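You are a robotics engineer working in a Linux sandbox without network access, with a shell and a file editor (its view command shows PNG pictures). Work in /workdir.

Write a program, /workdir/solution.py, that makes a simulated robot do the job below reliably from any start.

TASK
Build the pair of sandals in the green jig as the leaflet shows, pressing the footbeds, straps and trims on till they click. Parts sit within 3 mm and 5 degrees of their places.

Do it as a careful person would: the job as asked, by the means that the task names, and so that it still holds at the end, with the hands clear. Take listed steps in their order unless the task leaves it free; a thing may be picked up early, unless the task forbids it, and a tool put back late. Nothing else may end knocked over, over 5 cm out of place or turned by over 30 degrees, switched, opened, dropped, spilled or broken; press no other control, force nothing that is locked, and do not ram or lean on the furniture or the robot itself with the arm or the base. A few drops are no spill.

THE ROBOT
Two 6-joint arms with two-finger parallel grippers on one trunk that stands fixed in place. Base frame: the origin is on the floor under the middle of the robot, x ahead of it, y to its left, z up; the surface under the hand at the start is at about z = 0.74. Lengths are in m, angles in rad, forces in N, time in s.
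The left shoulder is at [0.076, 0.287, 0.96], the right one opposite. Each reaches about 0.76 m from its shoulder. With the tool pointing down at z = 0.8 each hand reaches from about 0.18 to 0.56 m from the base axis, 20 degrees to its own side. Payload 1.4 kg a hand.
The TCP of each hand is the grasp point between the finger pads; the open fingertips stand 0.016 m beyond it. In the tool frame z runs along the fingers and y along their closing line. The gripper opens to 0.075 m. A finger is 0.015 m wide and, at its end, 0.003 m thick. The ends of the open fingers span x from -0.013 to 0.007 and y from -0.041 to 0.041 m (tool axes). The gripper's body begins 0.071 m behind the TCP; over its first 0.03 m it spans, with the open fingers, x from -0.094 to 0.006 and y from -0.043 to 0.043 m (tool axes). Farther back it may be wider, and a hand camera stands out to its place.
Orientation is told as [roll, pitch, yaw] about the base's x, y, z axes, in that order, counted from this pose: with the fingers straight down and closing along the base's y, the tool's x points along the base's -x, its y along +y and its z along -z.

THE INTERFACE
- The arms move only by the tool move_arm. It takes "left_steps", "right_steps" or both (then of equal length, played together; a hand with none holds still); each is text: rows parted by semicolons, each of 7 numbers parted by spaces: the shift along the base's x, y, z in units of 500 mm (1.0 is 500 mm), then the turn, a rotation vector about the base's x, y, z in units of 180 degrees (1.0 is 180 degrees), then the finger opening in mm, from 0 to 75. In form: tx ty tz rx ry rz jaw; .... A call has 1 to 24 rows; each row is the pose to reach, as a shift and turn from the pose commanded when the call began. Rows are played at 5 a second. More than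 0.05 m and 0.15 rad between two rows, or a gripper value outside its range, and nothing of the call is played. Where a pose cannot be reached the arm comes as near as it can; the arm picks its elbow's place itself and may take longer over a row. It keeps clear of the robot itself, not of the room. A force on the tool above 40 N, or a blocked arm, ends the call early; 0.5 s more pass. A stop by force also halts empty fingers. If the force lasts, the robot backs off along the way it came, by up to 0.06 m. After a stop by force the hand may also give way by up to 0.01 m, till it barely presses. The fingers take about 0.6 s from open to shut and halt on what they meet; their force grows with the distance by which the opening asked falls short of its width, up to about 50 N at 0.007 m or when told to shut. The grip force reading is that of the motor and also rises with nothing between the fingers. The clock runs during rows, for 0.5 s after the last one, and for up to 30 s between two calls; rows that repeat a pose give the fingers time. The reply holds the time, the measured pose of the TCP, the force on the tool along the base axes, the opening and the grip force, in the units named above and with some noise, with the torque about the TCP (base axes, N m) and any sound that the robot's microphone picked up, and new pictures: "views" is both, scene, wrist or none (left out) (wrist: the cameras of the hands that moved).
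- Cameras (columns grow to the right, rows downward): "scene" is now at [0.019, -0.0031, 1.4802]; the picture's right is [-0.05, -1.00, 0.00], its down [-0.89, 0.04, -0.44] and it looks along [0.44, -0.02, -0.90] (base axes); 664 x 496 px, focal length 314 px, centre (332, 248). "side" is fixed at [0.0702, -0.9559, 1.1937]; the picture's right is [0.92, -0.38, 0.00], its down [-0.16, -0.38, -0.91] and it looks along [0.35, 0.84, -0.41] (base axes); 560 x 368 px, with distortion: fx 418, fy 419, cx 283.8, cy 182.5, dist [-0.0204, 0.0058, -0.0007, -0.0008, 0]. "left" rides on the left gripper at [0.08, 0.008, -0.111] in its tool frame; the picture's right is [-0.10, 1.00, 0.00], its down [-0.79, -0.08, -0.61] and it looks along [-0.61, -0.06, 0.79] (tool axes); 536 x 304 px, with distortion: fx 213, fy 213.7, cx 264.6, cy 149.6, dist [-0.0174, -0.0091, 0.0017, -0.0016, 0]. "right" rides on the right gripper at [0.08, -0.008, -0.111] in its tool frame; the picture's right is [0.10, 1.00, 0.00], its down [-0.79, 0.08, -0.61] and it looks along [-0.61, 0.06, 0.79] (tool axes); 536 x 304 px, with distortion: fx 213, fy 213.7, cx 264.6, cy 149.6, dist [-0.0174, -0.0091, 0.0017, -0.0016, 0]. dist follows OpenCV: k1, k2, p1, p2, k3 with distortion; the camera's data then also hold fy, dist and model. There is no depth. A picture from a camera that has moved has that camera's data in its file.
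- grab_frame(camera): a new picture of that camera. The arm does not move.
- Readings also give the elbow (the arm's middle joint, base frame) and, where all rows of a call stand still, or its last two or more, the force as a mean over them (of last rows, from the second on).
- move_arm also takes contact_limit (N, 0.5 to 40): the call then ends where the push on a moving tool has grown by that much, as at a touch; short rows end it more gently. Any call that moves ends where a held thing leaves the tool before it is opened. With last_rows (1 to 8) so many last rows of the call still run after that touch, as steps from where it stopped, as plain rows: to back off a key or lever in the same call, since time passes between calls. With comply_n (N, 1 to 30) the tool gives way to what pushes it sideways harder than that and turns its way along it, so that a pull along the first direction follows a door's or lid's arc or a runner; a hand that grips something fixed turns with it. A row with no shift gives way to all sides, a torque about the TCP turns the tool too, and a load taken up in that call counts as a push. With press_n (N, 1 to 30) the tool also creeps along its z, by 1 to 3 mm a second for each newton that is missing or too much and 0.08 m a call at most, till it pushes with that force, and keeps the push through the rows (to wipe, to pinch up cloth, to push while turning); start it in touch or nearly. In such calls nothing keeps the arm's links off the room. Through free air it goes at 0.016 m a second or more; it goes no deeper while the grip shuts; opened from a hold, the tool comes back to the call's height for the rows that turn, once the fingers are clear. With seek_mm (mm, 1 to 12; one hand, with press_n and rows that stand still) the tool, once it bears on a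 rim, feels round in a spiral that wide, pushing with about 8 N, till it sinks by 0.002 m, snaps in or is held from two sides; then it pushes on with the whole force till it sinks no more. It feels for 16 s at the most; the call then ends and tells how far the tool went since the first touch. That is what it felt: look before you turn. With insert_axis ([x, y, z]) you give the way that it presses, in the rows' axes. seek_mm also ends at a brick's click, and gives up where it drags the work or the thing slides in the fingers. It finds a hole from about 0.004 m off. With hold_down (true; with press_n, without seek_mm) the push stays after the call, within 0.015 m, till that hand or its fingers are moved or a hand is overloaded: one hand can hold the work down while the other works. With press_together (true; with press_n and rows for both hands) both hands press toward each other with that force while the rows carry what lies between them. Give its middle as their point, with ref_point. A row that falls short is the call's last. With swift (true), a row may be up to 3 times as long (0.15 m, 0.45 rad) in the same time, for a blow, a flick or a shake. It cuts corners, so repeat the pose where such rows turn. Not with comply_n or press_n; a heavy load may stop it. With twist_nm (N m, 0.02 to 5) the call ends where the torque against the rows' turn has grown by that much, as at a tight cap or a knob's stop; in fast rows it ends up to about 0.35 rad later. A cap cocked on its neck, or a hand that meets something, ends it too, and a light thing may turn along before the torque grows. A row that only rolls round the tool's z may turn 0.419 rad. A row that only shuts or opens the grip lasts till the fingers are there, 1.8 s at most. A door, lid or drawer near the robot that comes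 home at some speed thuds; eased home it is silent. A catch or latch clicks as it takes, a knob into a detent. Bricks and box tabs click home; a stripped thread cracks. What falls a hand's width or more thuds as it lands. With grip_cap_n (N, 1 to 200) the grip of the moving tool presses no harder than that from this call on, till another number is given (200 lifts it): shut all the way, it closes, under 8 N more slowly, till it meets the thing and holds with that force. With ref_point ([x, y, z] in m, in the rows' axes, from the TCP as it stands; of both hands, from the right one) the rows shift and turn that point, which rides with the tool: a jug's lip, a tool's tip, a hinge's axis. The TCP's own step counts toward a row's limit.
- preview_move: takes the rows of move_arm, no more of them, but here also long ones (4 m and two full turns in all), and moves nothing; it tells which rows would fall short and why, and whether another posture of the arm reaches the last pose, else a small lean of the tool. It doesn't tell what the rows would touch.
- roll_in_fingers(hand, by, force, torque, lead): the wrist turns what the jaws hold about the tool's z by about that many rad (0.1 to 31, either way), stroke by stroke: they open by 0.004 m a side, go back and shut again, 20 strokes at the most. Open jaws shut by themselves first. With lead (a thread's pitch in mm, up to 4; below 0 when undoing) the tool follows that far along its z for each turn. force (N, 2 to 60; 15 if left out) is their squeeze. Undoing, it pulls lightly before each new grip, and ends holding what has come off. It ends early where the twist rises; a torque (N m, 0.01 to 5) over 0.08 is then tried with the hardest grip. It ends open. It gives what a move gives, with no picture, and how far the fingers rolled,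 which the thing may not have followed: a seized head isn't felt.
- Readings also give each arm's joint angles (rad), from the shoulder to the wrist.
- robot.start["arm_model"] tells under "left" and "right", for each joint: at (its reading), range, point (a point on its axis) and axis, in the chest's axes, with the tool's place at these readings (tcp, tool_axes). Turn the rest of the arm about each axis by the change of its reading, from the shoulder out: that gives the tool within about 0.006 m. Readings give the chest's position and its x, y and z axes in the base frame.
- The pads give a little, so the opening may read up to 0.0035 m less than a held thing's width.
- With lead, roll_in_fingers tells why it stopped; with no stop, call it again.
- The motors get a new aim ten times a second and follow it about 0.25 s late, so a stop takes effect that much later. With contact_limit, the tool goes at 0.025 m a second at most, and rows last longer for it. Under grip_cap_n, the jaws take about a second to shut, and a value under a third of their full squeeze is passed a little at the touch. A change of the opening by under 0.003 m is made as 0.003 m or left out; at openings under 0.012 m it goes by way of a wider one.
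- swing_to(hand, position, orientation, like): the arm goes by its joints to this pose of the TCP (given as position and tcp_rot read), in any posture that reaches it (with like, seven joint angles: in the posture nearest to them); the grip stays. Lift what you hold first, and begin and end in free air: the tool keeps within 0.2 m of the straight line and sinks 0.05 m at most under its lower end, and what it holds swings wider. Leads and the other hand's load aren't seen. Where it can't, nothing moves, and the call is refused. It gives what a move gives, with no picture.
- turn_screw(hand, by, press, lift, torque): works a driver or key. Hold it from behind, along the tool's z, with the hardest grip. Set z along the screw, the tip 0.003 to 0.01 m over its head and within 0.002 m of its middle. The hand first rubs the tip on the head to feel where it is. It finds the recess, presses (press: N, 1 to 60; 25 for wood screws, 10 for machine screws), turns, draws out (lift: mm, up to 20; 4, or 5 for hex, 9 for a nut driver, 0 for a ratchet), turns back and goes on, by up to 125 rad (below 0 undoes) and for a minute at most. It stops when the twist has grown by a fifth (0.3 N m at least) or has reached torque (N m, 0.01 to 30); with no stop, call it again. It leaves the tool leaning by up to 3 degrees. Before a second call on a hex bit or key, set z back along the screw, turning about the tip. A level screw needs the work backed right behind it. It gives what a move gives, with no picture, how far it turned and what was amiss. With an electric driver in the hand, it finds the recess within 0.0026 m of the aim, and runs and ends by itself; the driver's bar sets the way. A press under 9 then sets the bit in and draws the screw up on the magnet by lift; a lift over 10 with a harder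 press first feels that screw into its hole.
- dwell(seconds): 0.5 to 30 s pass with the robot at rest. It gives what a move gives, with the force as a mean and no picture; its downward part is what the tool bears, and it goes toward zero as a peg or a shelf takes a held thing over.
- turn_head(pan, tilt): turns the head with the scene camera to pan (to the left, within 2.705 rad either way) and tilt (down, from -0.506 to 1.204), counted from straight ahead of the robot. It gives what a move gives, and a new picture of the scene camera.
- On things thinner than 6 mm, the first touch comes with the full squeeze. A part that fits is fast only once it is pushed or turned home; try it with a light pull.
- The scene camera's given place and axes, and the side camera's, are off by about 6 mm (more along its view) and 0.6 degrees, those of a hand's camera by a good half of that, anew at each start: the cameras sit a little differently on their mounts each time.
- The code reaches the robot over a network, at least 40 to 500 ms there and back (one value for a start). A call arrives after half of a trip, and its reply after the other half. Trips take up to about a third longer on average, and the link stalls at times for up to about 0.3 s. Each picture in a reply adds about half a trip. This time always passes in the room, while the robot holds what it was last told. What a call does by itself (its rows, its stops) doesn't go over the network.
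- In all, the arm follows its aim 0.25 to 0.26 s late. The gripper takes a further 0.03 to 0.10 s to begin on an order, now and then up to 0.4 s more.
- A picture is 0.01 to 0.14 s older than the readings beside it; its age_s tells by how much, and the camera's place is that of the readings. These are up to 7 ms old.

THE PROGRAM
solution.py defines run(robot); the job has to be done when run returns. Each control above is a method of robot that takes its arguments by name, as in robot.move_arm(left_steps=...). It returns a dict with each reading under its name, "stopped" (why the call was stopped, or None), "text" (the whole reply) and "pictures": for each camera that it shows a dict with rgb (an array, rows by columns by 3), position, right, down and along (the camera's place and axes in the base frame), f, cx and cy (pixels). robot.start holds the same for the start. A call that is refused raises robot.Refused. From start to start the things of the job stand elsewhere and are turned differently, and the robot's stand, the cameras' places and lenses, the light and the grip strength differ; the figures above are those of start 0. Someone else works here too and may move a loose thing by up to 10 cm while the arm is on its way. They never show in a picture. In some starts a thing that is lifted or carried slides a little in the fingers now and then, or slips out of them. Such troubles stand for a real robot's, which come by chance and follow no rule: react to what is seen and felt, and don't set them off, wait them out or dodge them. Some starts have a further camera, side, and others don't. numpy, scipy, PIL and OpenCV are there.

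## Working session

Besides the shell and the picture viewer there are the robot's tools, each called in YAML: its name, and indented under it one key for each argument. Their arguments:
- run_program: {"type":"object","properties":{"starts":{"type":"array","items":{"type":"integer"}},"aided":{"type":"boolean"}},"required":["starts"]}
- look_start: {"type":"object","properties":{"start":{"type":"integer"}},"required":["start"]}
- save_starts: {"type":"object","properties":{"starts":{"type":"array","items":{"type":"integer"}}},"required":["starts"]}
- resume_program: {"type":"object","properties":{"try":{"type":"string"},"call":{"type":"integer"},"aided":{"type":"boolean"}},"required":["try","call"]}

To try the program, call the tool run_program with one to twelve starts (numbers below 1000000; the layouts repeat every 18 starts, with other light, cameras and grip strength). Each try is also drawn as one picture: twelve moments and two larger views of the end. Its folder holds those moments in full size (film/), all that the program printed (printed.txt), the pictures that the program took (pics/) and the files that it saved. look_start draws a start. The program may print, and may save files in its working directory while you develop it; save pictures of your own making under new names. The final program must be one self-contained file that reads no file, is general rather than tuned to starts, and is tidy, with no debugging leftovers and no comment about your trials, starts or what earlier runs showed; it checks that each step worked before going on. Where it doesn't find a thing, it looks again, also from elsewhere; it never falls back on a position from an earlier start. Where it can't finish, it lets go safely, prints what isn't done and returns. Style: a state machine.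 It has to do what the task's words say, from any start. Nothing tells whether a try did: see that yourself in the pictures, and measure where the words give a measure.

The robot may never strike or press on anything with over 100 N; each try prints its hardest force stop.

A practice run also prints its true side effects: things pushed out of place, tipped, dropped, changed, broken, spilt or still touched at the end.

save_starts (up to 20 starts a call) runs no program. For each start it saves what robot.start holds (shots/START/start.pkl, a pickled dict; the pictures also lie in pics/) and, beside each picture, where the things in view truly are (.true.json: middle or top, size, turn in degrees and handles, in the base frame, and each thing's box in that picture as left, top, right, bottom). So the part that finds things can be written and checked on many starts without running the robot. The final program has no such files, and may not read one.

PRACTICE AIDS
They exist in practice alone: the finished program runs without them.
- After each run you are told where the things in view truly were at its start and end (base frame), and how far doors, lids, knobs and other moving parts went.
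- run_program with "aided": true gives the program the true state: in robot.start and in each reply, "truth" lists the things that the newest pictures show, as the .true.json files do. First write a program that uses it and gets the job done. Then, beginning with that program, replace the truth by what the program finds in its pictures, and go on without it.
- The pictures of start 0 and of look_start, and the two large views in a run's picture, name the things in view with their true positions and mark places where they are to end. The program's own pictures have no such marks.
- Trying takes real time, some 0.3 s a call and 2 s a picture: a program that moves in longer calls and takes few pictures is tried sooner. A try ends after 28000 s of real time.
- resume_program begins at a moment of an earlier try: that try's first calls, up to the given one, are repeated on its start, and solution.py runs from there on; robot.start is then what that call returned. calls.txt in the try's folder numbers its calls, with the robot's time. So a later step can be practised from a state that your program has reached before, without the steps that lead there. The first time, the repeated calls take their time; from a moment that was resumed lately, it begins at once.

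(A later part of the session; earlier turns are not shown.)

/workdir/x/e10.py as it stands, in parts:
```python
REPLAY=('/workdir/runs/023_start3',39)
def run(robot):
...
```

```bash
cd /workdir && cat src/k_states.py
```

```text
# ---------------------------------------------------------------- the job

HOVER = shift(z=Space.HOVER)
ENTRIES = {"outsole": 5, "cork": 26, "footbed": 6} | dict.fromkeys(STRAPS, TAB) | dict.fromkeys(TRIMS, POST)
SNAPPING = KINDS[2:]
PUSHES = (8, 14, 20, 26, 32, 37)
RUBBER_GRIP = 10


class Assembly:
    """The state machine. Each state is a method that acts, checks, and returns the next state."""

    PATIENCE = 8

    def __init__(self, robot):
        self.rig = Rig(robot)
        self.pilot, self.arms = Pilot(self.rig), self.rig.arms
        self.place = self.arm = self.part = self.grasp = self.step = self.side = None
        self.unseen, self.taboos, self.setbacks, self.looks, self.misses, self.snaps = None, [], 0, 0, 0, 0

    def run(self):
        state = self.survey
        while state:
            try:
                state = state()
            except (Trouble, self.rig.robot.Refused) as trouble:
                print(f"Setback: {trouble}")
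                self.setbacks += 1
                state = None if state == self.finish else self.finish if self.setbacks > self.PATIENCE else self.recover
        self.report()

    @property
    def hold(self):
        return self.pilot.hold

    @property
    def goal(self):
        return self.place.place_of(self.part.kind, self.side)

    def planner(self, part, side, held=None):
        space = Space(self.place.terrain(part), self.taboos)
        return Planner(self.arms, space, self.place.bench, part, self.place.place_of(part.kind, side), held)

    def travel(self, arm, tool):
        """Moves one hand far; the other one makes room unless it holds the part."""
        self.pilot.terrain = self.place.terrain()
        if not (self.hold and self.hold.arm is not arm):
            self.pilot.park(self.arms[-arm.side])
        self.pilot.travel(arm, tool)

    # -- getting to know the bench

    def survey(self):
        for arm in self.arms.values():
            arm.find_fingers(self.rig.look(arm))
            self.pilot.park(arm)
        for pan, tilt in ((0.0, 1.0), (0.1, 0.9), (-0.1, 1.1)):
            picture = Picture(self.rig.call("turn_head", pan=pan, tilt=tilt)["pictures"]["scene"])
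            jig = find_jig(picture)
            if jig is not None:
                self.place = Workplace(self.arms, picture, jig)
                self.place.observe(picture, tiles(picture))
                return self.calibrate
        raise Trouble("the jig is not to be seen")

    def calibrate(self):
        """Each hand looks at the jig from the postures that tell the most about its arm's errors."""
        calibration = self.place.calibration
        for arm in self.arms.values():
            for view in range(10):
                done = sum(sighting[0] is arm for sighting in calibration.sightings)
                if done == 6:
                    break
                self.pilot.terrain = self.place.terrain()
                marks = apply(self.place.jig, level(circle(0.11, corners=16), 0))
                tools, shown = self.pilot.outlooks(arm, marks, 0.02 if done else 0.045)
                best = np.argsort(-shown.sum(1))[:40 if done else 1]
                self.travel(arm, max(tools[best], key=lambda tool: calibration.gain(arm, arm.rough_joints(tool))))
                self.place.locate(arm, self.rig.look(arm))
            else:
                raise Trouble(f"the {arm.name} camera does not find the jig")
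        self.place.loose = []
        self.place.map_bench(self.overview())
        self.widen_search()
        return self.search

    def overview(self):
        """Parks the arms, and looks over the whole bench with the head."""
        for arm in self.arms.values():
            self.pilot.park(arm)
        picture = Picture(self.rig.robot.grab_frame(camera="scene")["pictures"]["scene"])
        doubt = reframe(invert(self.place.jig) @ picture.pose) @ spread((5, 5, 8), 0.5)
        found = hunt(picture, self.place.work(), self.place.jig, doubt, 0.6, tries=10)
        if found.support > 0.4:
            picture.pose = self.place.jig @ invert(found.pose) @ picture.pose
        self.place.observe(picture, tiles(picture))
        return picture

    def widen_search(self, lost=None):
        """Weighs each spot of the bench by how likely an unseen part lies there."""
        self.spots = Terrain.grid()[64:300:8, 100:620:8].reshape(-1, 3)
        x, y = apply(invert(self.place.jig), self.spots)[:, :2].T
        self.unseen = np.where((abs(y) < 0.62) & (x > -0.27) & (x < 0.2), np.where(x < -0.03, 1, 0.2), 0)
        self.unseen[(abs(x) < 0.13) & (abs(y) < 0.12)] = 0
        self.unseen *= np.where(abs(y) < 0.45, 1, 0.3)
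        if lost is not None:
            self.unseen = self.unseen * 0.1 + np.exp(-(norm(self.spots - lost) / 0.1) ** 2)
        self.looks = 0

    def search(self):
        """Looks with the hands' cameras where nothing has been seen closely, till all parts are known."""
        if not self.place.missing() or self.looks >= 12:
            return self.choose
        self.looks += 1
        self.pilot.terrain = self.place.terrain()
        options = []
        for arm in self.arms.values():
            tools, shown = self.pilot.outlooks(arm, self.spots, 0.03)
            gains = shown @ self.unseen * (1 if arm.side in self.pilot.parked else 1.5)
            options.append((gains.max(), arm, tools[gains.argmax()], shown[gains.argmax()]))
        _, arm, tool, shown = max(options, key=lambda option: option[0])
        arm.jaw = WIDEST
        self.travel(arm, tool)
        picture = self.rig.look(arm).without(arm.fingers)
        self.place.observe(picture, tiles(picture), self.place.missing())
        self.unseen[shown] *= 0.1
        return self.search

    # -- fetching a part

    def choose(self):
        """Takes the next step of the leaflet, with the part and the sandal that are easiest."""
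        kinds = [kind for kind in KINDS if any(kind not in built for built in self.place.built.values())]
        if not kinds:
            return self.finish
        options = []
        for part in self.place.loose:
            if part.kind == kinds[0] or {part.kind, kinds[0]} <= set(TRIMS):
                sides = [part.side] if part.kind in SOLE_HEIGHTS else SIDES
                twins = [other for other in self.place.loose if other.identity == part.identity and other is not part]
                sides = [side for side in sides if part.kind not in self.place.built[side]]
                if twins and len(sides) == 2:
                    sides = [1 if part.centre[1] > twins[0].centre[1] else -1]
                options += [(part, side) for side in sides]
        options.sort(key=lambda option: (KINDS.index(option[0].kind), option[0] is not self.part,
                                         option[1] != getattr(self.arm, "side", 1)))
        for part, side in options:
            cost, hand, grasp = self.planner(part, side).best_pick(part.pose)
            if np.isfinite(cost):
                self.part, self.side, self.arm, self.grasp = part, side, self.arms[hand], grasp
                return self.approach
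        self.overview()
        self.widen_search()
        raise Trouble(f"no {kinds[0]} is found within reach")

    def approach(self):
        """Hovers over the part, and makes sure that it lies there as thought."""
        arm, expected = self.arm, self.part
        arm.jaw = self.grasp.opening
        self.travel(arm, HOVER @ expected.pose @ self.grasp.tool)
        picture = self.rig.look(arm).without(arm.fingers)
        found = [part for part in self.place.observe(picture, expected.centre[None, :2])
                 if part.identity == expected.identity and part.overlaps(expected)]
        if not found:
            self.lose(expected.centre)
            self.place.observe(picture, tiles(picture), [expected.identity])
            raise Trouble(f"the {expected.kind} is not where it was seen")
        self.part = found[0]
        change = misfit(expected.kind, expected.pose, self.part.pose)
        if norm(change[:3]) > 0.008 or norm(change[3:]) > 6 * DEG:
            return self.choose
        self.part.pose = expected.pose @ from_vector(change)
        return self.take

    def lose(self, where):
        self.place.loose = [part for part in self.place.loose if part is not self.part]
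        self.pilot.hold = None
        self.widen_search(where)

    def take(self):
        arm, part, grasp = self.arm, self.part, self.grasp
        self.rig.steer(arm, shift(z=0.018) @ part.pose @ grasp.tool, across=2 * MM, upright=4 * MM)
        doubt = upright_spread(part.pose, (2, 2, 1), (0.5, 0.5, 2))
        found = fit([self.rig.look(arm)], [(part.shape, SAME)], part.pose, doubt, arm.fingers)
        lying = found.pose if found.support > 0.4 else part.pose
        self.lower(arm, lying @ grasp.tool)
        self.close(arm, grasp, lying)
        self.rig.glide(arm, HOVER @ arm.tool, 0.015)
        return self.inspect

    def lower(self, arm, tool):
        self.rig.glide(arm, tool, 0.006, free=False)
        for _ in range(2):
            miss = offset(arm.tool, tool)
            if norm(miss[:2]) > 1.8 * MM or miss[2] < -1 * MM:
                self.rig.sweep(arm, [arm.aim + arm.joints_for(tool) - arm.joints])

    def close(self, arm, grasp, placement):
        """Shuts the fingers on the part, which they draw to their middle."""
        part, relative = self.part, invert(arm.tool) @ placement
        relative = shift(y=-(relative @ grasp.tool)[1, 3]) @ relative
        self.taboos.append((arm.side, placement @ grasp.tool))
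        self.rig.grip(arm, 0, RUBBER_GRIP)
        shape = part.shape
        if part.kind == "outsole":
            shape = sole_shape(part.kind, part.side, max(arm.opening / grasp.width, 0.3))
            relative = relative @ shift(y=grasp.tool[1, 3] * (1 - arm.opening / grasp.width))
        else:
            self.rig.grip(arm, 0)
        self.place.loose = [other for other in self.place.loose if other is not part]
        self.pilot.hold = Hold(arm, part, grasp, shape, relative)

    def still_held(self):
        arm, width = self.hold.arm, self.hold.grasp.width
        least = 0.4 * width if self.part.kind == "outsole" else max(width - 8 * MM, 0.6 * MM)
        return least < arm.opening < width + 6 * MM

    def find_in_hand(self, picture, doubt, others=()):
        hold = self.hold
        found = fit([picture], [(hold.shape, SAME)], hold.pose, doubt, hold.arm.fingers + list(others))
        if found.support > 0.3:
            hold.relative = invert(hold.arm.tool) @ found.pose
        return found.support > 0.3

    def inspect(self):
        """Finds how the part sits in the fingers, and plans the way on from there."""
        hold = self.hold
        doubt = reframe(invert(hold.relative)) @ spread((2, 0.7, 2), (1.5, 4, 2))
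        if not self.still_held() or not self.find_in_hand(self.rig.look(hold.arm), doubt):
            self.drop()
            raise Trouble(f"the {self.part.kind} is not held as it should be")
        hold.grasp = hold.grasp._replace(tool=invert(hold.relative))
        self.step = self.planner(self.part, self.side, hold.grasp).next_step(hold.arm.side, hold.grasp)
        if self.step is None:
            self.drop()
            raise Trouble(f"there is no way to go on with the {self.part.kind}")
        self.misses, self.snaps = 0, self.rig.snaps
        return {"fit": self.align, "rest": self.rest, "pass": self.hand_over}[self.step.action]

    def drop(self):
        """Lowers whatever is between the fingers as far as it goes, and lets go."""
        arm, hold = self.hold.arm, self.hold
        self.pilot.hold = None
        self.widen_search(hold.pose[:3, 3])
        if arm.opening > 0.6 * MM:
            balls = np.vstack([carry(arm.tool, hand_balls(arm.opening)), carry(hold.pose, skin(hold.shape, 14 * MM))])
            self.rig.glide(arm, shift(z=-self.place.terrain().clearance(balls, 0, 2 * MM)) @ arm.tool, 0.01, free=False)
        self.let_go(arm, hold.grasp.opening)

    def let_go(self, arm, opening):
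        arm.load = np.zeros(6)
        self.rig.grip(arm, opening)
        self.pilot.hold = None
        self.rig.glide(arm, HOVER @ arm.tool, 0.01)

    # -- changing the grasp

    def rest(self):
        hold, spot = self.hold, self.step.pose
        self.travel(hold.arm, HOVER @ spot @ invert(hold.relative))
        self.find_in_hand(self.rig.look(hold.arm), spread(1, 1.5))
        self.rig.glide(hold.arm, shift(z=0.01) @ spot @ invert(hold.relative))
        self.rig.glide(hold.arm, shift(z=-3 * MM) @ spot @ invert(hold.relative), 0.005, free=False)
        self.let_go(hold.arm, hold.grasp.opening)
        self.part = Part(self.part.kind, self.part.side, spot, self.part.score, 2 * MM)
        self.place.loose.append(self.part)
        return self.choose

    def hand_over(self):
        hold, grasp = self.hold, self.step.grasp
        giver, taker = hold.arm, self.arms[-hold.arm.side]
        self.travel(giver, self.step.pose @ invert(hold.relative))
        self.find_in_hand(self.rig.look(giver), spread(1, 1.5))
        taker.jaw = grasp.opening
        self.travel(taker, hold.pose @ grasp.tool @ shift(z=-Space.HOVER))
        offered = [(hold.shape, SAME), *fingers(invert(hold.relative), giver.opening)]
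        seen = hunt(self.rig.look(taker), offered, hold.pose, spread(4, 2), 0.6, taker.fingers, 10)
        if seen.support < 0.3:
            raise Trouble(f"the {taker.name} hand does not see the {self.part.kind} in the other one")
        self.rig.steer(taker, seen.pose @ grasp.tool @ shift(z=-0.025), 2 * MM, 3 * MM)
        seen = fit([self.rig.look(taker)], offered, seen.pose, spread(1.5, 1), taker.fingers)
        self.rig.steer(taker, seen.pose @ grasp.tool, 1.5 * MM, 1.5 * MM, pace=0.008)
        self.close(taker, grasp, seen.pose)
        self.arm = taker
        if not self.still_held():
            self.pilot.hold = hold
            self.rig.grip(taker, grasp.opening)
            self.rig.glide(taker, taker.tool @ shift(z=-Space.HOVER), 0.01)
            raise Trouble(f"the {taker.name} hand has missed the {self.part.kind}")
        self.rig.grip(giver, hold.grasp.opening)
        self.rig.glide(giver, giver.tool @ shift(z=-Space.HOVER), 0.012)
        self.pilot.park(giver)
        return self.inspect

    # -- building it in

    def over(self, height):
        """The tool's pose that holds the part this many mm over its place."""
        goal = min(self.goal @ symmetries(self.part.kind), key=lambda pose_: abs(pose_ - self.step.pose)[:3, :3].sum())
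        return shift(z=height * MM) @ goal @ invert(self.hold.relative)

    def measure(self):
        """Finds hand, sandal and held part in one picture; returns how the part stands to its place."""
        hold = self.hold
        picture = self.rig.look(hold.arm)
        self.place.locate(hold.arm, picture, [(hold.shape, hold.relative)])
        if self.place.built[self.side]:
            self.place.find_sandal(picture, self.side, [hold.body, *hold.arm.fingers])
        self.find_in_hand(picture, spread(0.8, 1.2), self.place.work(self.place.jig))
        return misfit(self.part.kind, self.goal, hold.pose)

    def align(self):
        arm, entry = self.hold.arm, ENTRIES[self.part.kind]
        if not self.misses:
            self.travel(arm, self.over(entry + 35))
        self.rig.steer(arm, self.over(entry + 13), 3 * MM, 4 * MM)
        self.measure()
        self.rig.steer(arm, self.over(entry + 5), 1.5 * MM, 2.5 * MM)
        self.measure()
        self.rig.steer(arm, self.over(entry + 3), 0.8 * MM, 2.5 * MM)
        return self.insert

    def insert(self):
        arm, kind = self.hold.arm, self.part.kind
        if kind == "outsole":
            self.rig.glide(arm, self.over(-4), 0.003, free=False)
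            return self.release
        self.rig.feel_around(arm, self.over(ENTRIES[kind]), (4 if kind in TRIMS else 5) * MM, 2.5)
        if self.rig.snaps == self.snaps and self.measure()[2] > (ENTRIES[kind] - 2.2) * MM:
            self.misses += 1
            if self.misses > 3:
                raise Trouble(f"the {kind} does not go into its place")
            self.rig.glide(arm, self.over(ENTRIES[kind] + 13), 0.005, free=False)
            return self.align
        if kind in SNAPPING:
            return self.press
        self.rig.glide(arm, self.over(-4), 0.004, free=False)
        return self.release

    def push_home(self, arm):
        """Pushes harder step by step till the part snaps in."""
        anchor = arm.tool
        for force in PUSHES:
            if self.rig.snaps == self.snaps:
                self.rig.bear_down(arm, anchor, force)
        self.rig.bear_down(arm, anchor, 0.5, 0.02)

    def press(self):
        self.push_home(self.hold.arm)
        return self.release

    def release(self):
        hold = self.hold
        self.part.pose = hold.pose
        self.let_go(hold.arm, min(hold.grasp.opening, hold.grasp.width + 0.014))
        return self.verify

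    def verify(self):
        """Looks whether the part sits in its place; one that has not snapped in is pushed again."""
        arm, part = self.arm, self.part
        picture = self.rig.look(arm)
        self.place.locate(arm, picture, [(part.shape, invert(arm.tool) @ self.goal)])
        found = hunt(picture, [(part.shape, SAME)], self.goal, spread(2, 2), 0.6, arm.fingers + self.place.work(self.place.jig), 8)
        miss = misfit(part.kind, self.goal, found.pose)
        snapped = self.rig.snaps > self.snaps
        if not snapped and (found.support < 0.3 or norm(miss[:3]) > 3 * MM or norm(miss[3:5]) > 4 * DEG):
            part.pose = found.pose
            self.place.loose.append(part)
            raise Trouble(f"the {part.kind} does not sit in its place")
        if part.kind in SNAPPING and not snapped:
            raise Trouble(f"the {part.kind} has not snapped in")
        if part.kind == "outsole":
            self.place.outsoles[self.side] = self.place.outsoles[self.side] @ from_vector(miss * (1, 1, 0, 0, 0, 1))
        self.place.built[self.side].append(part.kind)
        self.setbacks, self.taboos = 0, []
        return self.search

    # -- trouble, and the end

    def recover(self):
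        for arm in self.arms.values():
            if arm.adrift:
                self.rig.take_stock(arm)
                self.rig.glide(arm, shift(z=0.03) @ arm.tool, 0.01, free=False)
        if self.place is None:
            return self.survey
        if self.unseen is None:
            return self.calibrate
        return self.inspect if self.hold else self.search

    def finish(self):
        if self.hold:
            self.drop()
        if self.place:
            self.pilot.terrain = self.place.terrain()
        for arm in self.arms.values():
            self.pilot.park(arm)

    def report(self):
        left = [f"{NAMES[side]} {kind}" for kind in KINDS for side in SIDES
                if not self.place or kind not in self.place.built[side]]
        print("Not built in: " + ", ".join(left) if left else "Both sandals are built.")


def run(robot):
    Assembly(robot).run()
```

```bash
cd /workdir && sed -i "s/023_start3',39/023_start3',37/" x/e10.py && cat core.py x/tap.py x/e10.py > solution.py && python3 -c "import solution" && cat src/g_arm.py
```

```text
# ---------------------------------------------------------------- where the hands truly are

WIDEST = 0.075
BACKLASH = 0.003
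# Of each joint: its offset, its give under load (rad per N m) and its lag behind the last motion.
USUAL_ERRORS = np.array([[0, 0, 0, 0, 0, 0], [0, 0.7, 0.5, 9, 12, 7.5], [-2, 0, 0, 0, -1, -1]]) / 1000
ERROR_SPREADS = np.array([[20, 15, 15, 40, 40, 40], [0.01, 1, 1.5, 4, 4, 3], [1, 0.3, 0.3, 0.5, 1, 1]]) / 1000
# The same for how far the readings trail the command, and how much that scatters from move to move.
USUAL_LAGS = np.array([[0, 0, 0, 0, 0, 0], [0, 0, 0, 0, 0, 0], [2.2, 7, 5, 3, 0.8, 3]]) / 1000
LAG_SPREADS = np.array([[5, 6, 6, 6, 6, 6], [0, 1.5, 2, 5, 5, 5], [1, 3, 3, 2, 1, 1.5]]) / 1000
LAG_SCATTER = np.array([1, 2, 3.5, 2.5, 1, 1]) / 1000


def box(x0, x1, y0, y1, z0, z1):
    return np.array(list(itertools.product((x0, x1), (y0, y1), (z0, z1)))) * MM


class Arm:
    """One arm: its readings, what it was last told, and the errors that lie between readings and truth."""

    def __init__(self, side, reply):
        self.side, self.name = side, NAMES[side]
        self.errors, self.base, self.local = USUAL_ERRORS, np.eye(4), np.eye(4)
        self.joints, self.slack, self.load = None, np.zeros(6), np.zeros(6)
        self.read(reply)
        self.aim, self.jaw, self.adrift = self.joints, min(self.opening, WIDEST), False
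        self.lags, self.lag_covariance = USUAL_LAGS, LAG_SPREADS.T[:, None] ** 2 * np.eye(3)
        self.given_mount = invert(chain(side, self.joints)[0]) @ Picture(reply["pictures"][self.name]).pose
        self.fingertips = Estimate(invert(self.given_mount), reframe(self.given_mount) @ spread((2.2, 2.2, 4.5), 0.2))
        self.mount = self.given_mount

    def read(self, reply):
        rotation = pose(Rotation.from_euler("xyz", reply[self.name + "_tcp_rot"]).as_matrix())
        self.follow(shift(*reply[self.name + "_position"]) @ rotation @ DOWNWARD)
        self.opening = reply[self.name + "_grip_width"]
        self.force = np.array(reply[self.name + "_contact_force"])

    def follow(self, reading):
        joints = solve(self.side, reading)
        if self.joints is not None:
            self.slack = np.clip(self.slack + (joints - self.joints) / BACKLASH, -1, 1)
        self.joints = joints

    def causes(self, joints):
        slack = np.clip(self.slack + (joints - self.joints) / BACKLASH, -1, 1)
        return np.array([np.ones(6), weight_torques(self.side, joints) + self.load, slack])

    @property
    def tool(self):
        joints = self.joints + (self.errors * self.causes(self.joints)).sum(0)
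        return self.local @ self.base @ chain(self.side, joints)[0]

    @property
    def fingers(self):
        return fingers(self.tool, self.opening)

    def joints_for(self, tool):
        """The readings at which the tool truly has this pose."""
        true = solve(self.side, invert(self.local @ self.base) @ tool)
        joints = true - (self.errors * self.causes(self.joints)).sum(0)
        return true - (self.errors * self.causes(joints)).sum(0)

    def rough_joints(self, tools):
        """The same for many poses, without the errors that depend on load."""
        return solve(self.side, invert(self.base) @ tools) - self.errors[0]

    def aim_for(self, joints):
        return joints + (self.lags * self.causes(joints)).sum(0)

    def torques(self, joints, force):
        """What an upward force on the fingertips does about each joint."""
        return torques(self.side, joints, apply(chain(self.side, joints)[0], (0, 0, 0.008)), (0, 0, force))

    def pushing_aim(self, joints, slack, force):
        """The command that makes the hand push straight down in this posture."""
        lag = (self.lags * [np.ones(6), weight_torques(self.side, joints), slack]).sum(0)
        return joints + lag - self.torques(joints, force) / STIFFNESS

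    def balls(self, joints):
        """The links and the hand in one or many postures."""
        tools = self.base @ chain(self.side, joints + self.errors[0])[0]
        return np.concatenate([link_balls(self.side, joints), carry(tools, hand_balls(self.jaw or self.opening))], -2)

    def learn_lag(self):
        """A Kalman step for each joint, after a move through free air."""
        causes = self.causes(self.joints).T
        self.lag_covariance[:, 0, 0] += (0.3 * LAG_SCATTER) ** 2
        pull = np.einsum("jab,jb->ja", self.lag_covariance, causes)
        gain = pull / ((pull * causes).sum(1) + LAG_SCATTER ** 2)[:, None]
        miss = np.clip(self.aim - self.aim_for(self.joints), -0.02, 0.02)
        self.lags = self.lags + (gain * miss[:, None]).T
        self.lag_covariance = self.lag_covariance - gain[:, :, None] * pull[:, None]

    def picture(self, reply):
        picture = Picture(reply["pictures"][self.name])
        self.follow(picture.pose @ invert(self.given_mount))
        picture.pose = self.tool @ self.mount
        width = 500 * self.opening + 27
        picture.block(apply(self.tool, box(-94, 8, -width, width, -56, -110)), 2)
        picture.block(apply(self.tool, box(-94, 8, -45, 45, -66, -130)), 2)
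        return picture

    def find_fingers(self, picture):
        """Measures how the camera sits on the hand, from the fingers' outlines."""
        found = fit([picture], fingers(np.eye(4), self.opening), picture.pose @ self.fingertips.pose,
                    self.fingertips.doubt)
        if found.support > 0.6:
            self.fingertips = Estimate(invert(picture.pose) @ found.pose, found.doubt, found.support)
            self.mount = invert(self.fingertips.pose)
        self.view = picture.without(fingers(picture.pose @ self.fingertips.pose, self.opening))


class Calibration:
    """Finds the arms' errors and the jig's pose from all that the hands' cameras have seen of the jig.

    The unknowns: six of the jig and the trunk, then for each arm its joints' errors, its camera and its base.
    """

    JIG_DOUBT = spread((15, 15, 0), (0, 0, 2))[:, [0, 1, 5]]
    TRUNK_DOUBT = reframe(shift(z=LINKS[0, 2])) @ spread((0, 0, 4), (0.5, 1.2, 0))[:, 2:5]
    OWN = {1: slice(6, 36), -1: slice(36, 66)}

    def __init__(self, arms, jig):
        self.arms, self.first_guess, self.jig = arms, jig, jig
        self.sightings = []
        self.state, self.covariance = np.zeros(66), np.eye(66)

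    @staticmethod
    def base_doubt(arm):
        return reframe(shift(*LINKS[0] * (1, arm.side, 1))) @ spread(2, 0.25)

    def predict(self, arm, joints, causes):
        """The jig as the camera should see it, how that depends on the unknowns, and its scatter."""
        joints = joints + (arm.errors * causes).sum(0)
        tool = arm.base @ chain(arm.side, joints)[0]
        at_base, at_tool = reframe(invert(self.jig) @ arm.base), reframe(invert(self.jig) @ tool)
        motions = at_base @ screws(arm.side, joints)
        slopes = np.zeros((6, len(self.state)))
        slopes[:, :6] = np.c_[self.JIG_DOUBT, -at_base @ self.TRUNK_DOUBT]
        slopes[:, self.OWN[arm.side]] = np.hstack([*(-motions * (causes * ERROR_SPREADS)[:, None]),
                                                   at_tool @ arm.fingertips.doubt, -at_base @ self.base_doubt(arm)])
        scatter = np.c_[motions * (0.0008, 0.0003, 0.0003, 0.0005, 0.0006, 0.0006), at_tool @ spread(0.25, 0.08)]
        return invert(tool @ arm.mount) @ self.jig, slopes, scatter @ scatter.T

    def doubt(self, arm):
        """How unsure the jig's pose is from where the camera stands now."""
        _, slopes, scatter = self.predict(arm, arm.joints, arm.causes(arm.joints))
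        return np.linalg.cholesky(slopes @ self.covariance @ slopes.T + scatter)

    def gain(self, arm, joints):
        """How much a look from this posture would tell."""
        _, slopes, scatter = self.predict(arm, joints, arm.causes(joints))
        noise = scatter + spread(0.5, 0.2) ** 2
        return np.linalg.slogdet(slopes @ self.covariance @ slopes.T + noise)[1] - np.linalg.slogdet(noise)[1]

    def add(self, arm, picture, found):
        self.sightings.append((arm, arm.joints, arm.causes(arm.joints), invert(picture.pose) @ found.pose,
                               found.doubt @ found.doubt.T))
        for _ in range(2 if len(self.sightings) < 12 else 1):
            self.improve()

    def improve(self):
        information, pull = np.eye(len(self.state)), -self.state
        for arm, joints, causes, seen, noise in self.sightings:
            due, slopes, scatter = self.predict(arm, joints, causes)
            miss = to_vector(invert(due) @ seen)
            weights = np.linalg.inv(noise + scatter)
            if len(self.sightings) > 12:
                weights /= 1 + miss @ weights @ miss / 40
            information += slopes.T @ weights @ slopes
            pull = pull + slopes.T @ weights @ miss
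        self.covariance = np.linalg.inv(information)
        self.state = self.state + self.covariance @ pull
        self.jig = self.first_guess @ from_vector(self.JIG_DOUBT @ self.state[:3])
        for arm in self.arms:
            errors, camera, base = np.split(self.state[self.OWN[arm.side]], (18, 24))
            arm.errors = USUAL_ERRORS + errors.reshape(3, 6) * ERROR_SPREADS
            arm.mount = invert(arm.fingertips.pose @ from_vector(arm.fingertips.doubt @ camera))
            arm.base = from_vector(self.TRUNK_DOUBT @ self.state[3:6] + self.base_doubt(arm) @ base)


# ---------------------------------------------------------------- moving

class Rig:
    """The robot's controls, told in true poses."""

    def __init__(self, robot):
        self.robot = robot
        self.arms = {side: Arm(side, robot.start) for side in SIDES}
        self.snaps = 0

    def call(self, control, **arguments):
        reply = getattr(self.robot, control)(**arguments)
        for arm in self.arms.values():
            arm.read(reply)
        self.snaps += reply["text"].count("snap")
        return reply

    def play(self, arm, postures, **options):
        """Sends postures as rows."""
        for batch in np.array_split(postures, (len(postures) + 23) // 24):
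            start, *tools = chain(arm.side, [arm.aim, *batch])[0]
            rows = [[*offset(start, tool) / np.repeat((0.5, np.pi), 3), arm.jaw / MM] for tool in tools]
            text = "; ".join(" ".join(f"{value:.6f}" for value in row) for row in rows)
            stopped = self.call("move_arm", **{arm.name + "_steps": text}, **options)["stopped"]
            arm.aim = batch[-1]
            if stopped:
                arm.adrift = True
                raise Trouble(f"the {arm.name} arm was stopped: {stopped}")

    def sweep(self, arm, aims, pace=0.04):
        """Goes through these commands, by the joints, in rows of at most `pace`."""
        postures = [arm.aim]
        for aim in aims:
            tools = chain(arm.side, np.linspace(postures[-1], aim, 21))[0]
            steps = np.array([offset(a, b) for a, b in zip(tools, tools[1:])])
            count = 20 * max(norm(steps[:, :3]).max() / pace, norm(steps[:, 3:]).max() / 0.135)
            postures += list(np.linspace(postures[-1], aim, int(count) + 2)[1:])
        self.play(arm, postures[1:])

    def arrive(self, arm):
        """Checks a move through free air, and learns from it."""
        if abs(arm.aim - arm.aim_for(arm.joints)).max() > 0.05:
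            arm.adrift = True
            raise Trouble(f"the {arm.name} arm fell short of its aim")
        arm.learn_lag()

    def glide(self, arm, tool, pace=0.02, free=True):
        """Goes to a pose in a straight line."""
        start = arm.tool
        way = offset(start, tool)
        shares = np.linspace(0, 1, int(max(norm(way[:3]) / 0.02, norm(way[3:]) / 0.1)) + 2)[1:]
        self.sweep(arm, [arm.aim_for(arm.joints_for(displaced(start, way * share))) for share in shares], pace)
        if free:
            self.arrive(arm)

    def steer(self, arm, tool, across=1 * MM, upright=2 * MM, tries=3, pace=0.02):
        """Glides to a pose, and corrects till it is near enough."""
        for _ in range(tries):
            self.glide(arm, tool, pace)
            miss = offset(arm.tool, tool)
            if norm(miss[:2]) < across and abs(miss[2]) < upright:
                break

    def grip(self, arm, opening, force=200):
        arm.jaw = min(opening, WIDEST)
        self.play(arm, [arm.aim] * 3, grip_cap_n=force)

    def bear_down(self, arm, tool, force, pace=0.008):
        """Pushes straight down on what the hand rests on, with the hand kept over this pose."""
        tool = shift(z=arm.tool[2, 3] - tool[2, 3]) @ tool
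        arm.load = arm.torques(arm.joints, force)
        joints = arm.joints_for(tool)
        self.sweep(arm, [arm.pushing_aim(joints, np.zeros(6), force)], pace)

    def feel_around(self, arm, tool, radius, force):
        """Leans on the work and circles outward from a pose, so that a held part drops into its place."""
        turns = np.arange(19)
        ring = np.exp(2j * np.pi * turns / 6.5) * radius * (0.35 + 0.65 * (turns + 1) / len(turns))
        slack, before, aims = arm.slack, arm.joints, []
        for row, point in enumerate([0, 0, 0, *ring, 0, 0]):
            joints = arm.joints_for(shift(point.real, point.imag) @ tool)
            slack, before = np.clip(slack + (joints - before) / BACKLASH, -1, 1), joints
            aims.append(arm.pushing_aim(joints, slack, force * min(row / 2, 1)))
        self.play(arm, aims)

    def take_stock(self, arm):
        """Sets the command anew, where a stop has left it unknown."""
        arm.load = np.zeros(6)
        reading = chain(arm.side, arm.aim_for(arm.joints))[0]
        angles = Rotation.from_matrix((reading @ DOWNWARD)[:3, :3]).as_euler("xyz")
        arm.aim, arm.adrift = arm.aim_for(arm.joints), False
        self.call("swing_to", hand=arm.name, position=reading[:3, 3].tolist(), orientation=angles.tolist())

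    def look(self, arm):
        return arm.picture(self.robot.grab_frame(camera=arm.name))
```

```bash
cd /workdir && cat src/i_plan.py src/j_world.py
```

```text
# ---------------------------------------------------------------- grasps and routes

class Grasp(NamedTuple):
    """A tool pose in a part's frame, and what speaks against it in general and for fitting the part."""
    tool: np.ndarray
    width: float
    opening: float
    cost: float = 0.0
    fitting_cost: float = 0.0


def from_above(x, y, tip_height, yaw, tilt):
    """A tool pose with the pads over a point (mm) and the fingertips' lowest edge at a height."""
    tool = turn(z=yaw) @ turn(y=-tilt) @ DOWNWARD @ shift(z=-12.5 * MM)
    lowest = apply(tool, [(x * MM, 0, FINGER[0, 0] * MM) for x in FINGER[0, 3:]])[:, 2].min()
    return shift(x * MM, y * MM, tip_height * MM - lowest) @ tool


def sole_grasps(kind, side):
    tip_height = {"outsole": 0.5, "cork": 6, "footbed": 1}[kind]
    for (x, y, yaw, cost), end, tilt, opening in itertools.product(
            ((-24, 4, 3, 0), (-63, 1.8, 4, 1.5)), (0, 180), (-22, -10, 0, 10, 20, 29, 37, 44), (75, 66)):
        tool = from_above(x, side * y, tip_height, (side * yaw + end) * DEG, tilt * DEG)
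        yield Grasp(tool, 56 * MM, opening * MM, cost + (75 - opening) / 9)


def strap_grasps(kind):
    _, band, _, wide, shoulder, crown = STRAPS[kind]
    for tilt in np.arange(-135, 136, 9):
        tool = shift(z=max(shoulder, 19) * MM) @ turn(y=-tilt * DEG) @ DOWNWARD @ shift(2 * MM, 0, -9 * MM)
        yield Grasp(tool, (2 * wide + WALL) * MM, WIDEST, 0, 0 if -30 < tilt < 50 else np.inf)
    for angle, end, tilt in itertools.product(np.radians([45, 90, 135]), (0, np.pi), (-15, 0, 15, 30, 42)):
        y = np.cos(angle) * (wide - 7.6) + np.sign(np.round(np.cos(angle), 3)) * 7.6
        z = shoulder + np.sin(angle) * (crown - shoulder)
        normal = np.arctan2(np.sin(angle) * (wide - 7.6), np.cos(angle) * (crown - shoulder))
        tool = turn(y=-np.pi / 2) @ from_above(z, y, band / 2 - 8, normal + end, tilt * DEG)
        yield Grasp(tool, WALL * MM, 17 * MM, 0.6 * abs(np.cos(angle)), np.inf)


def trim_grasps(kind):
    sides = {"flower": [(30, 26)], "buckle": [(0, 33.6), (90, 28.6)], "dome": [(0, 15.6)]}[kind]
    for (yaw, width), tilt in itertools.product(sides, (-30, -22, -10, 0, 10, 20, 29, 37, 44)):
        yield Grasp(from_above(0, 0, 1.2, yaw * DEG, tilt * DEG), width * MM, (width + 16) * MM)


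@functools.cache
def grasps_of(kind, side):
    grasps = sole_grasps(kind, side) if kind in SOLE_HEIGHTS else strap_grasps(kind) if kind in STRAPS else trim_grasps(kind)
    body = skin(shape_of(kind, side), 2.5 * MM)
    return [grasp._replace(tool=symmetry @ grasp.tool) for grasp in grasps
            if gaps(carry(grasp.tool, hand_balls(grasp.opening)), body) > 1.5 * MM for symmetry in symmetries(kind)]


def ramp(value, good, bad):
    """0 up to a good value, 1 at a bad one, and without bound beyond it."""
    share = np.maximum((value - good) / (bad - good), 0)
    return np.where(share > 1, np.inf, share ** 2)


class Space:
    """Rates hand poses by how well an arm reaches them and how freely the hand stands there."""

    HOVER = 0.05
    DEPTHS = FINGER[0, 0] * MM - hand_balls(0)[:, 2]

    def __init__(self, terrain, taboos=()):
        self.terrain, self.taboos = terrain, taboos

    def cost(self, arm, tools, openings, steepest=52 * DEG, airborne=False, spare=0.0):
        """A hand comes to a pose from above, or along its fingers if the pose is airborne."""
        shape = tools.shape[:-2]
        tools, openings = tools.reshape(-1, 4, 4), np.broadcast_to(openings, shape).ravel()
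        costs = 1.5 * ramp(np.arccos(np.clip(-tools[:, 2, 2], -1, 1)), 0, steepest)
        for back, weight in ((0, 2), (self.HOVER, 1)):
            left = np.isfinite(costs)
            poses = tools[left] @ shift(z=-back) if airborne else shift(z=back) @ tools[left]
            joints = arm.rough_joints(poses)
            extra = weight * ramp(leeway(joints), 0.15, 0.02)
            extra += ramp(-arm.side * joints[:, 0], *(0.7, 0.95) if airborne else (1.1, 1.45))
            readings = chain(arm.side, joints[np.isfinite(extra)])[0]
            extra[np.isfinite(extra)] += 2 * ramp(stand_gap(carry(readings, GUARDS)), 0.022 + spare, 0.002 + spare)
            costs[left] += extra
        left = np.flatnonzero(np.isfinite(costs))
        for chosen in np.array_split(left, len(left) // 5000 + 1):
            balls, margin = carry(tools[chosen], hand_balls(openings[chosen])), 0.05 * self.DEPTHS + spare
            tight = self.terrain.clearance(balls, margin + 2 * MM, margin - 1 * MM)
            margin = margin + 0.07 * self.DEPTHS
            loose = self.terrain.clearance(balls, margin + 6 * MM, margin - 2 * MM)
            costs[chosen] += np.where(tight < 0, np.inf, np.clip(-loose / (6 * MM), 0, 1.5))
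        for side, tool in self.taboos:
            near = (norm(tools[:, :3, 3] - tool[:3, 3]) < 0.015) & (norm((tools - tool)[:, :3, :3]).max(1) < 0.12)
            costs += 2.0 * near * (side == arm.side)
        return costs.reshape(shape)


class Step(NamedTuple):
    """What to do next with a held part: fit it, rest it on the bench, or pass it to the other hand's grasp."""
    action: str
    pose: np.ndarray
    grasp: Grasp = None


class Planner:
    """The cheapest way of a part to its place, by value iteration over holds, rests and handovers."""

    REST, PASS = 6.0, 7.0

    def __init__(self, arms, space, bench, part, goal, held=None):
        self.arms, self.space, self.bench, self.part = arms, space, bench, part
        self.grasps = [*grasps_of(part.kind, part.side), *filter(None, [held])]
        self.tools, self.widths, self.openings, self.costs, fitting_costs = map(np.array, zip(*self.grasps))
        self.costs[len(grasps_of(part.kind, part.side)):] = np.inf
        self.goals = goal @ symmetries(part.kind)
        self.fits = {side: self.fitting(arm) + fitting_costs for side, arm in arms.items()}
        self.values = {side: fits.min(0) for side, fits in self.fits.items()}
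        self.choices = {side: [self.fits[side]] for side in SIDES}

    def fitting(self, arm):
        """Also counts how far the soft wrist would give under the push."""
        tools = self.goals[:, None] @ self.tools
        costs = self.space.cost(arm, tools, np.minimum(self.widths + 0.012, WIDEST), 55 * DEG)
        _, places, axes = chain(arm.side, arm.rough_joints(tools))
        levers = norm(np.cross(axes[..., 3:, :], tools[..., None, :3, 3] - places[..., 3:, :])[..., 2])
        return costs + (levers / (0.2 if self.part.kind in ("outsole", "cork") else 0.09)) ** 2

    def taking(self, side, placement):
        return self.space.cost(self.arms[side], placement @ self.tools, self.openings) + self.costs

    def best_pick(self, placement):
        """The cost of the whole way from where the part lies, with the first hand and grasp."""
        takings = {side: self.taking(side, placement) for side in SIDES}
        if min((takings[side] + self.values[side]).min() for side in SIDES) > self.REST:
            self.add_detours()
        totals = np.array([takings[side] + self.values[side] for side in SIDES])
        hand, grasp = np.unravel_index(totals.argmin(), totals.shape)
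        return totals.min(), SIDES[hand], self.grasps[grasp]

    def next_step(self, side, grasp):
        """What to do with the part in this hand and grasp; None where there is no way."""
        index = [known is grasp for known in self.grasps].index(True)
        if self.values[side][index] > self.REST:
            self.add_detours()
        options = [choice[:, index] for choice in self.choices[side]]
        action = np.argmin([option.min(initial=np.inf) for option in options])
        if not np.isfinite(options[action]).any():
            return None
        place = options[action].argmin()
        if action < 2:
            return Step("rest", self.spots[place]) if action else Step("fit", self.goals[place])
        taker = (self.in_air[-side][place] + self.costs + self.values[-side] + self.pairs[index]).argmin()
        return Step("pass", self.air[place], self.grasps[taker])

    def add_detours(self):
        if len(self.choices[1]) > 1:
            return
        self.spots, self.air = self.free_spots(), self.meeting_poses()
        resting = {side: self.space.cost(arm, self.spots[:, None] @ self.tools, self.openings)
                   for side, arm in self.arms.items()}
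        self.in_air = {side: self.space.cost(arm, self.air[:, None] @ self.tools, self.openings, 95 * DEG, True, 0.02)
                       for side, arm in self.arms.items()}
        self.pairs = self.pair_costs()
        crowding = 1.5 * (self.space.terrain.clearance(self.footprints(self.spots), 0.02, -3 * MM) < 0)
        for _ in range(3):
            onward = np.min([(resting[side] + self.costs + self.values[side]).min(1) for side in SIDES], 0) + crowding
            for side in SIDES:
                taking = self.in_air[-side] + self.costs + self.values[-side]
                passed = np.full(taking.shape, np.inf)
                for taker in np.flatnonzero(np.isfinite(taking).any(0)):
                    rows = np.isfinite(taking[:, taker])
                    passed[rows] = np.minimum(passed[rows], taking[rows, taker, None] + self.pairs[:, taker])
                self.choices[side] = [self.fits[side], self.REST + resting[side] + onward[:, None],
                                      self.PASS + self.in_air[side] + passed]
            self.values = {side: np.vstack(self.choices[side]).min(0) for side in SIDES}

    def footprints(self, placements):
        return carry(placements, skin(self.part.shape, 14 * MM))

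    def free_spots(self, count=700):
        """Poses in which the part may be set down on the bare bench."""
        random = np.random.default_rng(0)
        ways = np.array([stance for stance, _ in stances(self.part.kind)])
        spots = np.tile(np.eye(4), (12000, 1, 1))
        spots[:, :3, :3] = Rotation.from_euler("z", random.uniform(0, 2 * np.pi, len(spots))).as_matrix()
        spots[:, :3, 3] = random.uniform((0.2, -0.55, TABLE), (0.62, 0.55, TABLE), (len(spots), 3))
        spots = spots @ ways[random.integers(len(ways), size=len(spots))]
        balls = self.footprints(spots)
        free = (self.space.terrain.clearance(balls, 9 * MM, -3 * MM) > 0) & self.bench.inner[Terrain.cells(balls)].all(1)
        return spots[free][:count]

    def meeting_poses(self, count=2500):
        """Poses in the air at which the part may change hands."""
        if self.part.kind not in (*STRAPS, "cork", "footbed"):
            return np.zeros((0, 4, 4))
        random = np.random.default_rng(0)
        poses = np.tile(np.eye(4), (count, 1, 1))
        poses[:, :3, :3] = Rotation.random(count, rng=random).as_matrix()
        poses[:, :3, 3] = random.uniform((0.28, -0.15, 0.84), (0.48, 0.15, 0.96), (count, 3))
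        return poses[self.space.terrain.clearance(self.footprints(poses), 0.02, 0.03) > 0]

    def pair_costs(self):
        """For each giving grasp (rows) and taking grasp, by the gap between the two hands."""
        costs = np.full((len(self.tools),) * 2, np.inf)
        if len(self.air):
            takers = carry(self.tools, hand_balls(self.openings))
            for row, giver in enumerate(carry(self.tools, hand_balls(self.openings))):
                costs[row] = 3 * ramp(gaps(giver, takers), 0.014, 0.005)
        return costs


# ---------------------------------------------------------------- what is known of the bench

STOCK = {(kind, side): 1 for kind in SOLE_HEIGHTS for side in SIDES} | {(kind, 1): 2 for kind in (*STRAPS, *TRIMS)}


@dataclass
class Hold:
    """A part in a hand: its look there, and its pose in the tool's frame."""
    arm: Arm
    part: Part
    grasp: Grasp
    shape: Shape
    relative: np.ndarray

    @property
    def pose(self):
        return self.arm.tool @ self.relative

    @property
    def body(self):
        return self.shape, self.pose


class Workplace:
    """The jig, the parts that lie loose, and those that are built in."""

    def __init__(self, arms, picture, jig):
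        self.calibration = Calibration(list(arms.values()), jig)
        self.loose, self.built = [], {side: [] for side in SIDES}
        self.outsoles = {side: shift(y=side * SANDAL_SPACING * MM) for side in SIDES}
        self.map_bench(picture)

    def map_bench(self, picture):
        self.bench = Bench(picture)
        self.bench.explain(JIG, self.jig)

    @property
    def jig(self):
        return self.calibration.jig

    def place_of(self, kind, side):
        return self.jig @ self.outsoles[side] @ seat(kind)

    def sandal(self, side, kinds=None):
        """The parts of a sandal, in the frame of its outsole."""
        return [(shape_of(kind, side), seat(kind)) for kind in kinds or self.built[side]]

    def work(self, frame=SAME, kinds=None, sides=SIDES):
        """The jig with what is built on it."""
        return [(JIG, frame)] + [(shape, frame @ self.outsoles[side] @ placement)
                                 for side in sides for shape, placement in self.sandal(side, kinds)]

    def terrain(self, without=None):
        loose = [part.body for part in self.loose if part is not without]
        return Terrain(self.bench.ground, self.work(self.jig) + loose)

    def due(self, kind, side):
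        """How many such parts are still to be built in."""
        return sum(kind not in self.built[one] for one in ([side] if kind in SOLE_HEIGHTS else SIDES))

    def missing(self):
        return [identity for identity in STOCK
                if sum(part.identity == identity for part in self.loose) < self.due(*identity)]

    def review(self, picture, part):
        """A known part as a picture shows it: found again, gone (None), or unchanged where it can't tell."""
        eye = picture.pose[:3, 3]
        nearer = [other.body for other in self.loose if norm(other.centre - eye) < norm(part.centre - eye)]
        view = picture.without(nearer + self.work(self.jig)[1:])
        shown = view.shows(part.points).mean()
        if shown < 0.4 or view.grain(part.centre) > max(1.1 * part.grain, 1.3 * MM):
            return part
        again = examine(view, part, 5)
        return again if again.score > -0.06 else part if again.score > -0.15 or shown < 0.8 else None

    def observe(self, picture, centres, wanted=None):
        """Checks the known loose parts, looks for others around these points, and returns those that it saw."""
        before, due = self.loose, [identity for identity in STOCK if self.due(*identity)]
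        known = list(filter(None, [self.review(picture, part) for part in before]))
        found = [part for part in find_parts(picture, wanted or due, centres)
                 if (abs(apply(invert(self.jig), part.centre)[:2]) > (0.135, 0.125)).any()]
        unsure = [part for part in known if part in before
                  and any(part.identity == new.identity and part.overlaps(new) and new.grain < 1.3 * part.grain for new in found)]
        merged = distinct([part for part in found + known if part not in unsure])
        self.loose = [part for identity in due
                      for part in [part for part in merged if part.identity == identity][:self.due(*identity)]]
        for part in self.loose:
            self.bench.explain(*part.body)
        return [part for part in self.loose if part not in before]

    def locate(self, arm, picture, others=()):
        """Sets a hand's pose right by how its camera sees the jig; returns whether it did."""
        calibration, arm.local = self.calibration, SAME
        picture.pose = arm.tool @ arm.mount
        before = arm.fingers + [(shape, arm.tool @ relative) for shape, relative in others]
        if sum(sighting[0] is arm for sighting in calibration.sightings) < 2:
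            found = hunt(picture, self.work(), self.jig, calibration.doubt(arm) * 1.5, 0.7, before)
        else:
            found = fit([picture], self.work(), self.jig, calibration.doubt(arm) * 3, before, count=700)
        if found.support < 0.5 or found.length < 100:
            return False
        seen = invert(arm.tool) @ found.pose
        calibration.add(arm, picture, found)
        arm.local = self.jig @ invert(seen) @ invert(arm.tool)
        picture.pose = arm.tool @ arm.mount
        return True

    def find_sandal(self, picture, side, others):
        """Follows the little play that a sandal has between the jig's pins."""
        found = fit([picture], self.sandal(side), self.jig @ self.outsoles[side], spread((1.2, 0.6, 0.01), (0.01, 0.01, 0.4)),
                    self.work(self.jig, sides=[-side]) + others, count=500)
        if found.support > 0.5:
            self.outsoles[side] = invert(self.jig) @ found.pose


class Pilot:
    """Takes the hands through free space."""

    def __init__(self, rig):
        self.rig, self.terrain, self.hold = rig, Terrain(np.full(Terrain.SIZE, TABLE, np.float32), []), None
        self.random = np.random.default_rng(0)
        self.parked = set()

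    def shortfall(self, arm, postures):
        """By how much each posture lacks a wide berth."""
        balls, readings = arm.balls(postures), chain(arm.side, postures)[0]
        lacks = [0.015 - stand_gap(carry(readings, GUARDS))]
        other = self.rig.arms[-arm.side]
        near = other.balls(other.joints)
        if self.hold:
            load = carry(self.hold.relative, skin(self.hold.shape, 20 * MM))
            if self.hold.arm is arm:
                load = carry(arm.base @ chain(arm.side, postures + arm.errors[0])[0], load)
                balls = np.concatenate([balls, load], -2)
                lacks.append(0.015 - stand_gap(load, 0.07))
            else:
                near = np.vstack([near, carry(other.tool, load)])
        if other.side in self.parked:
            near = near[:10]
        return np.maximum(np.max([*lacks, 0.025 - gaps(balls, near), -self.terrain.clearance(balls, 0.014, 0.025)], 0), 0)

    def best_path(self, arm, paths):
        paths = np.array(paths)
        paths[:, 1:-1] = np.clip(paths[:, 1:-1], np.maximum(LOWEST + 0.05, (-9, -9, STRAIGHT_ELBOW + 0.45, -9, -9, -9)),
                                 HIGHEST - 0.05)
        costs = []
        for path in paths:
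            lengths = norm(np.diff(path, axis=0) * (1, 1, 1, 0.5, 0.5, 0.3))
            postures = np.vstack([np.linspace(a, b, int(length / 0.04) + 2) for a, b, length in zip(path, path[1:], lengths)])
            lack = self.shortfall(arm, postures)
            costs.append((lengths.sum() + 100 * lack.max() + 10 * lack.sum(), lack.max() - max(lack[0], lack[-1])))
        best = np.argmin(np.array(costs)[:, 0])
        return paths[best], costs[best][1]

    def travel(self, arm, tool):
        arm.local = SAME
        ends, goal = np.array([arm.tool, tool]), arm.joints_for(tool)
        paths = []
        for rise in (0, 0.03, 0.07, 0.12, 0.18):
            raised = ends.copy()
            raised[:, 2, 3] = np.maximum(ends[:, 2, 3], ends[:, 2, 3].min() + rise)
            first, last = map(arm.joints_for, raised)
            paths.append(np.array([arm.joints, first, (first + last) / 2, last, goal]))
        path, lack = self.best_path(arm, paths)
        for width in (0.4, 0.25, 0.15):
            if lack > 2 * MM:
                detours = self.random.normal(size=(40, 5, 6)) * width * np.array([0, 0.25, 1, 0.25, 0])[:, None]
                path, lack = self.best_path(arm, [path, *paths, *(path + detours)])
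        self.parked.discard(arm.side)
        self.rig.sweep(arm, [arm.aim_for(posture) for posture in path[1:]])
        self.rig.arrive(arm)

    def park(self, arm):
        if arm.side not in self.parked:
            self.travel(arm, PARKED[arm.side])
            self.parked.add(arm.side)

    def outlooks(self, arm, points, spare, count=1500):
        """Free poses of a hand over the bench, and which of the points its camera has close in view from each."""
        low, high = (-1.2, 0.18, 0.86, -1.8, -0.45, -0.35), (1.2, 0.5, 1.05, 1.8, 0.8, 0.35)
        tools = np.array([shift(*LINKS[0, :2] * (1, arm.side)) @ turn(z=azimuth) @ shift(radius, 0, height) @ turn(z=yaw)
                          @ turn(roll, -tilt) @ DOWNWARD
                          for azimuth, radius, height, yaw, tilt, roll in self.random.uniform(low, high, (count, 6))])
        tools = tools[Space(self.terrain).cost(arm, tools, WIDEST, spare=spare) < 2.5]
        view, shown = copy.copy(arm.view), []
        for tool in tools:
            view.pose = tool @ arm.mount
            shown.append(view.shows(points, 12) & (norm(points - view.pose[:3, 3]) < 0.36))
        return tools, np.array(shown).reshape(len(tools), len(points))
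```

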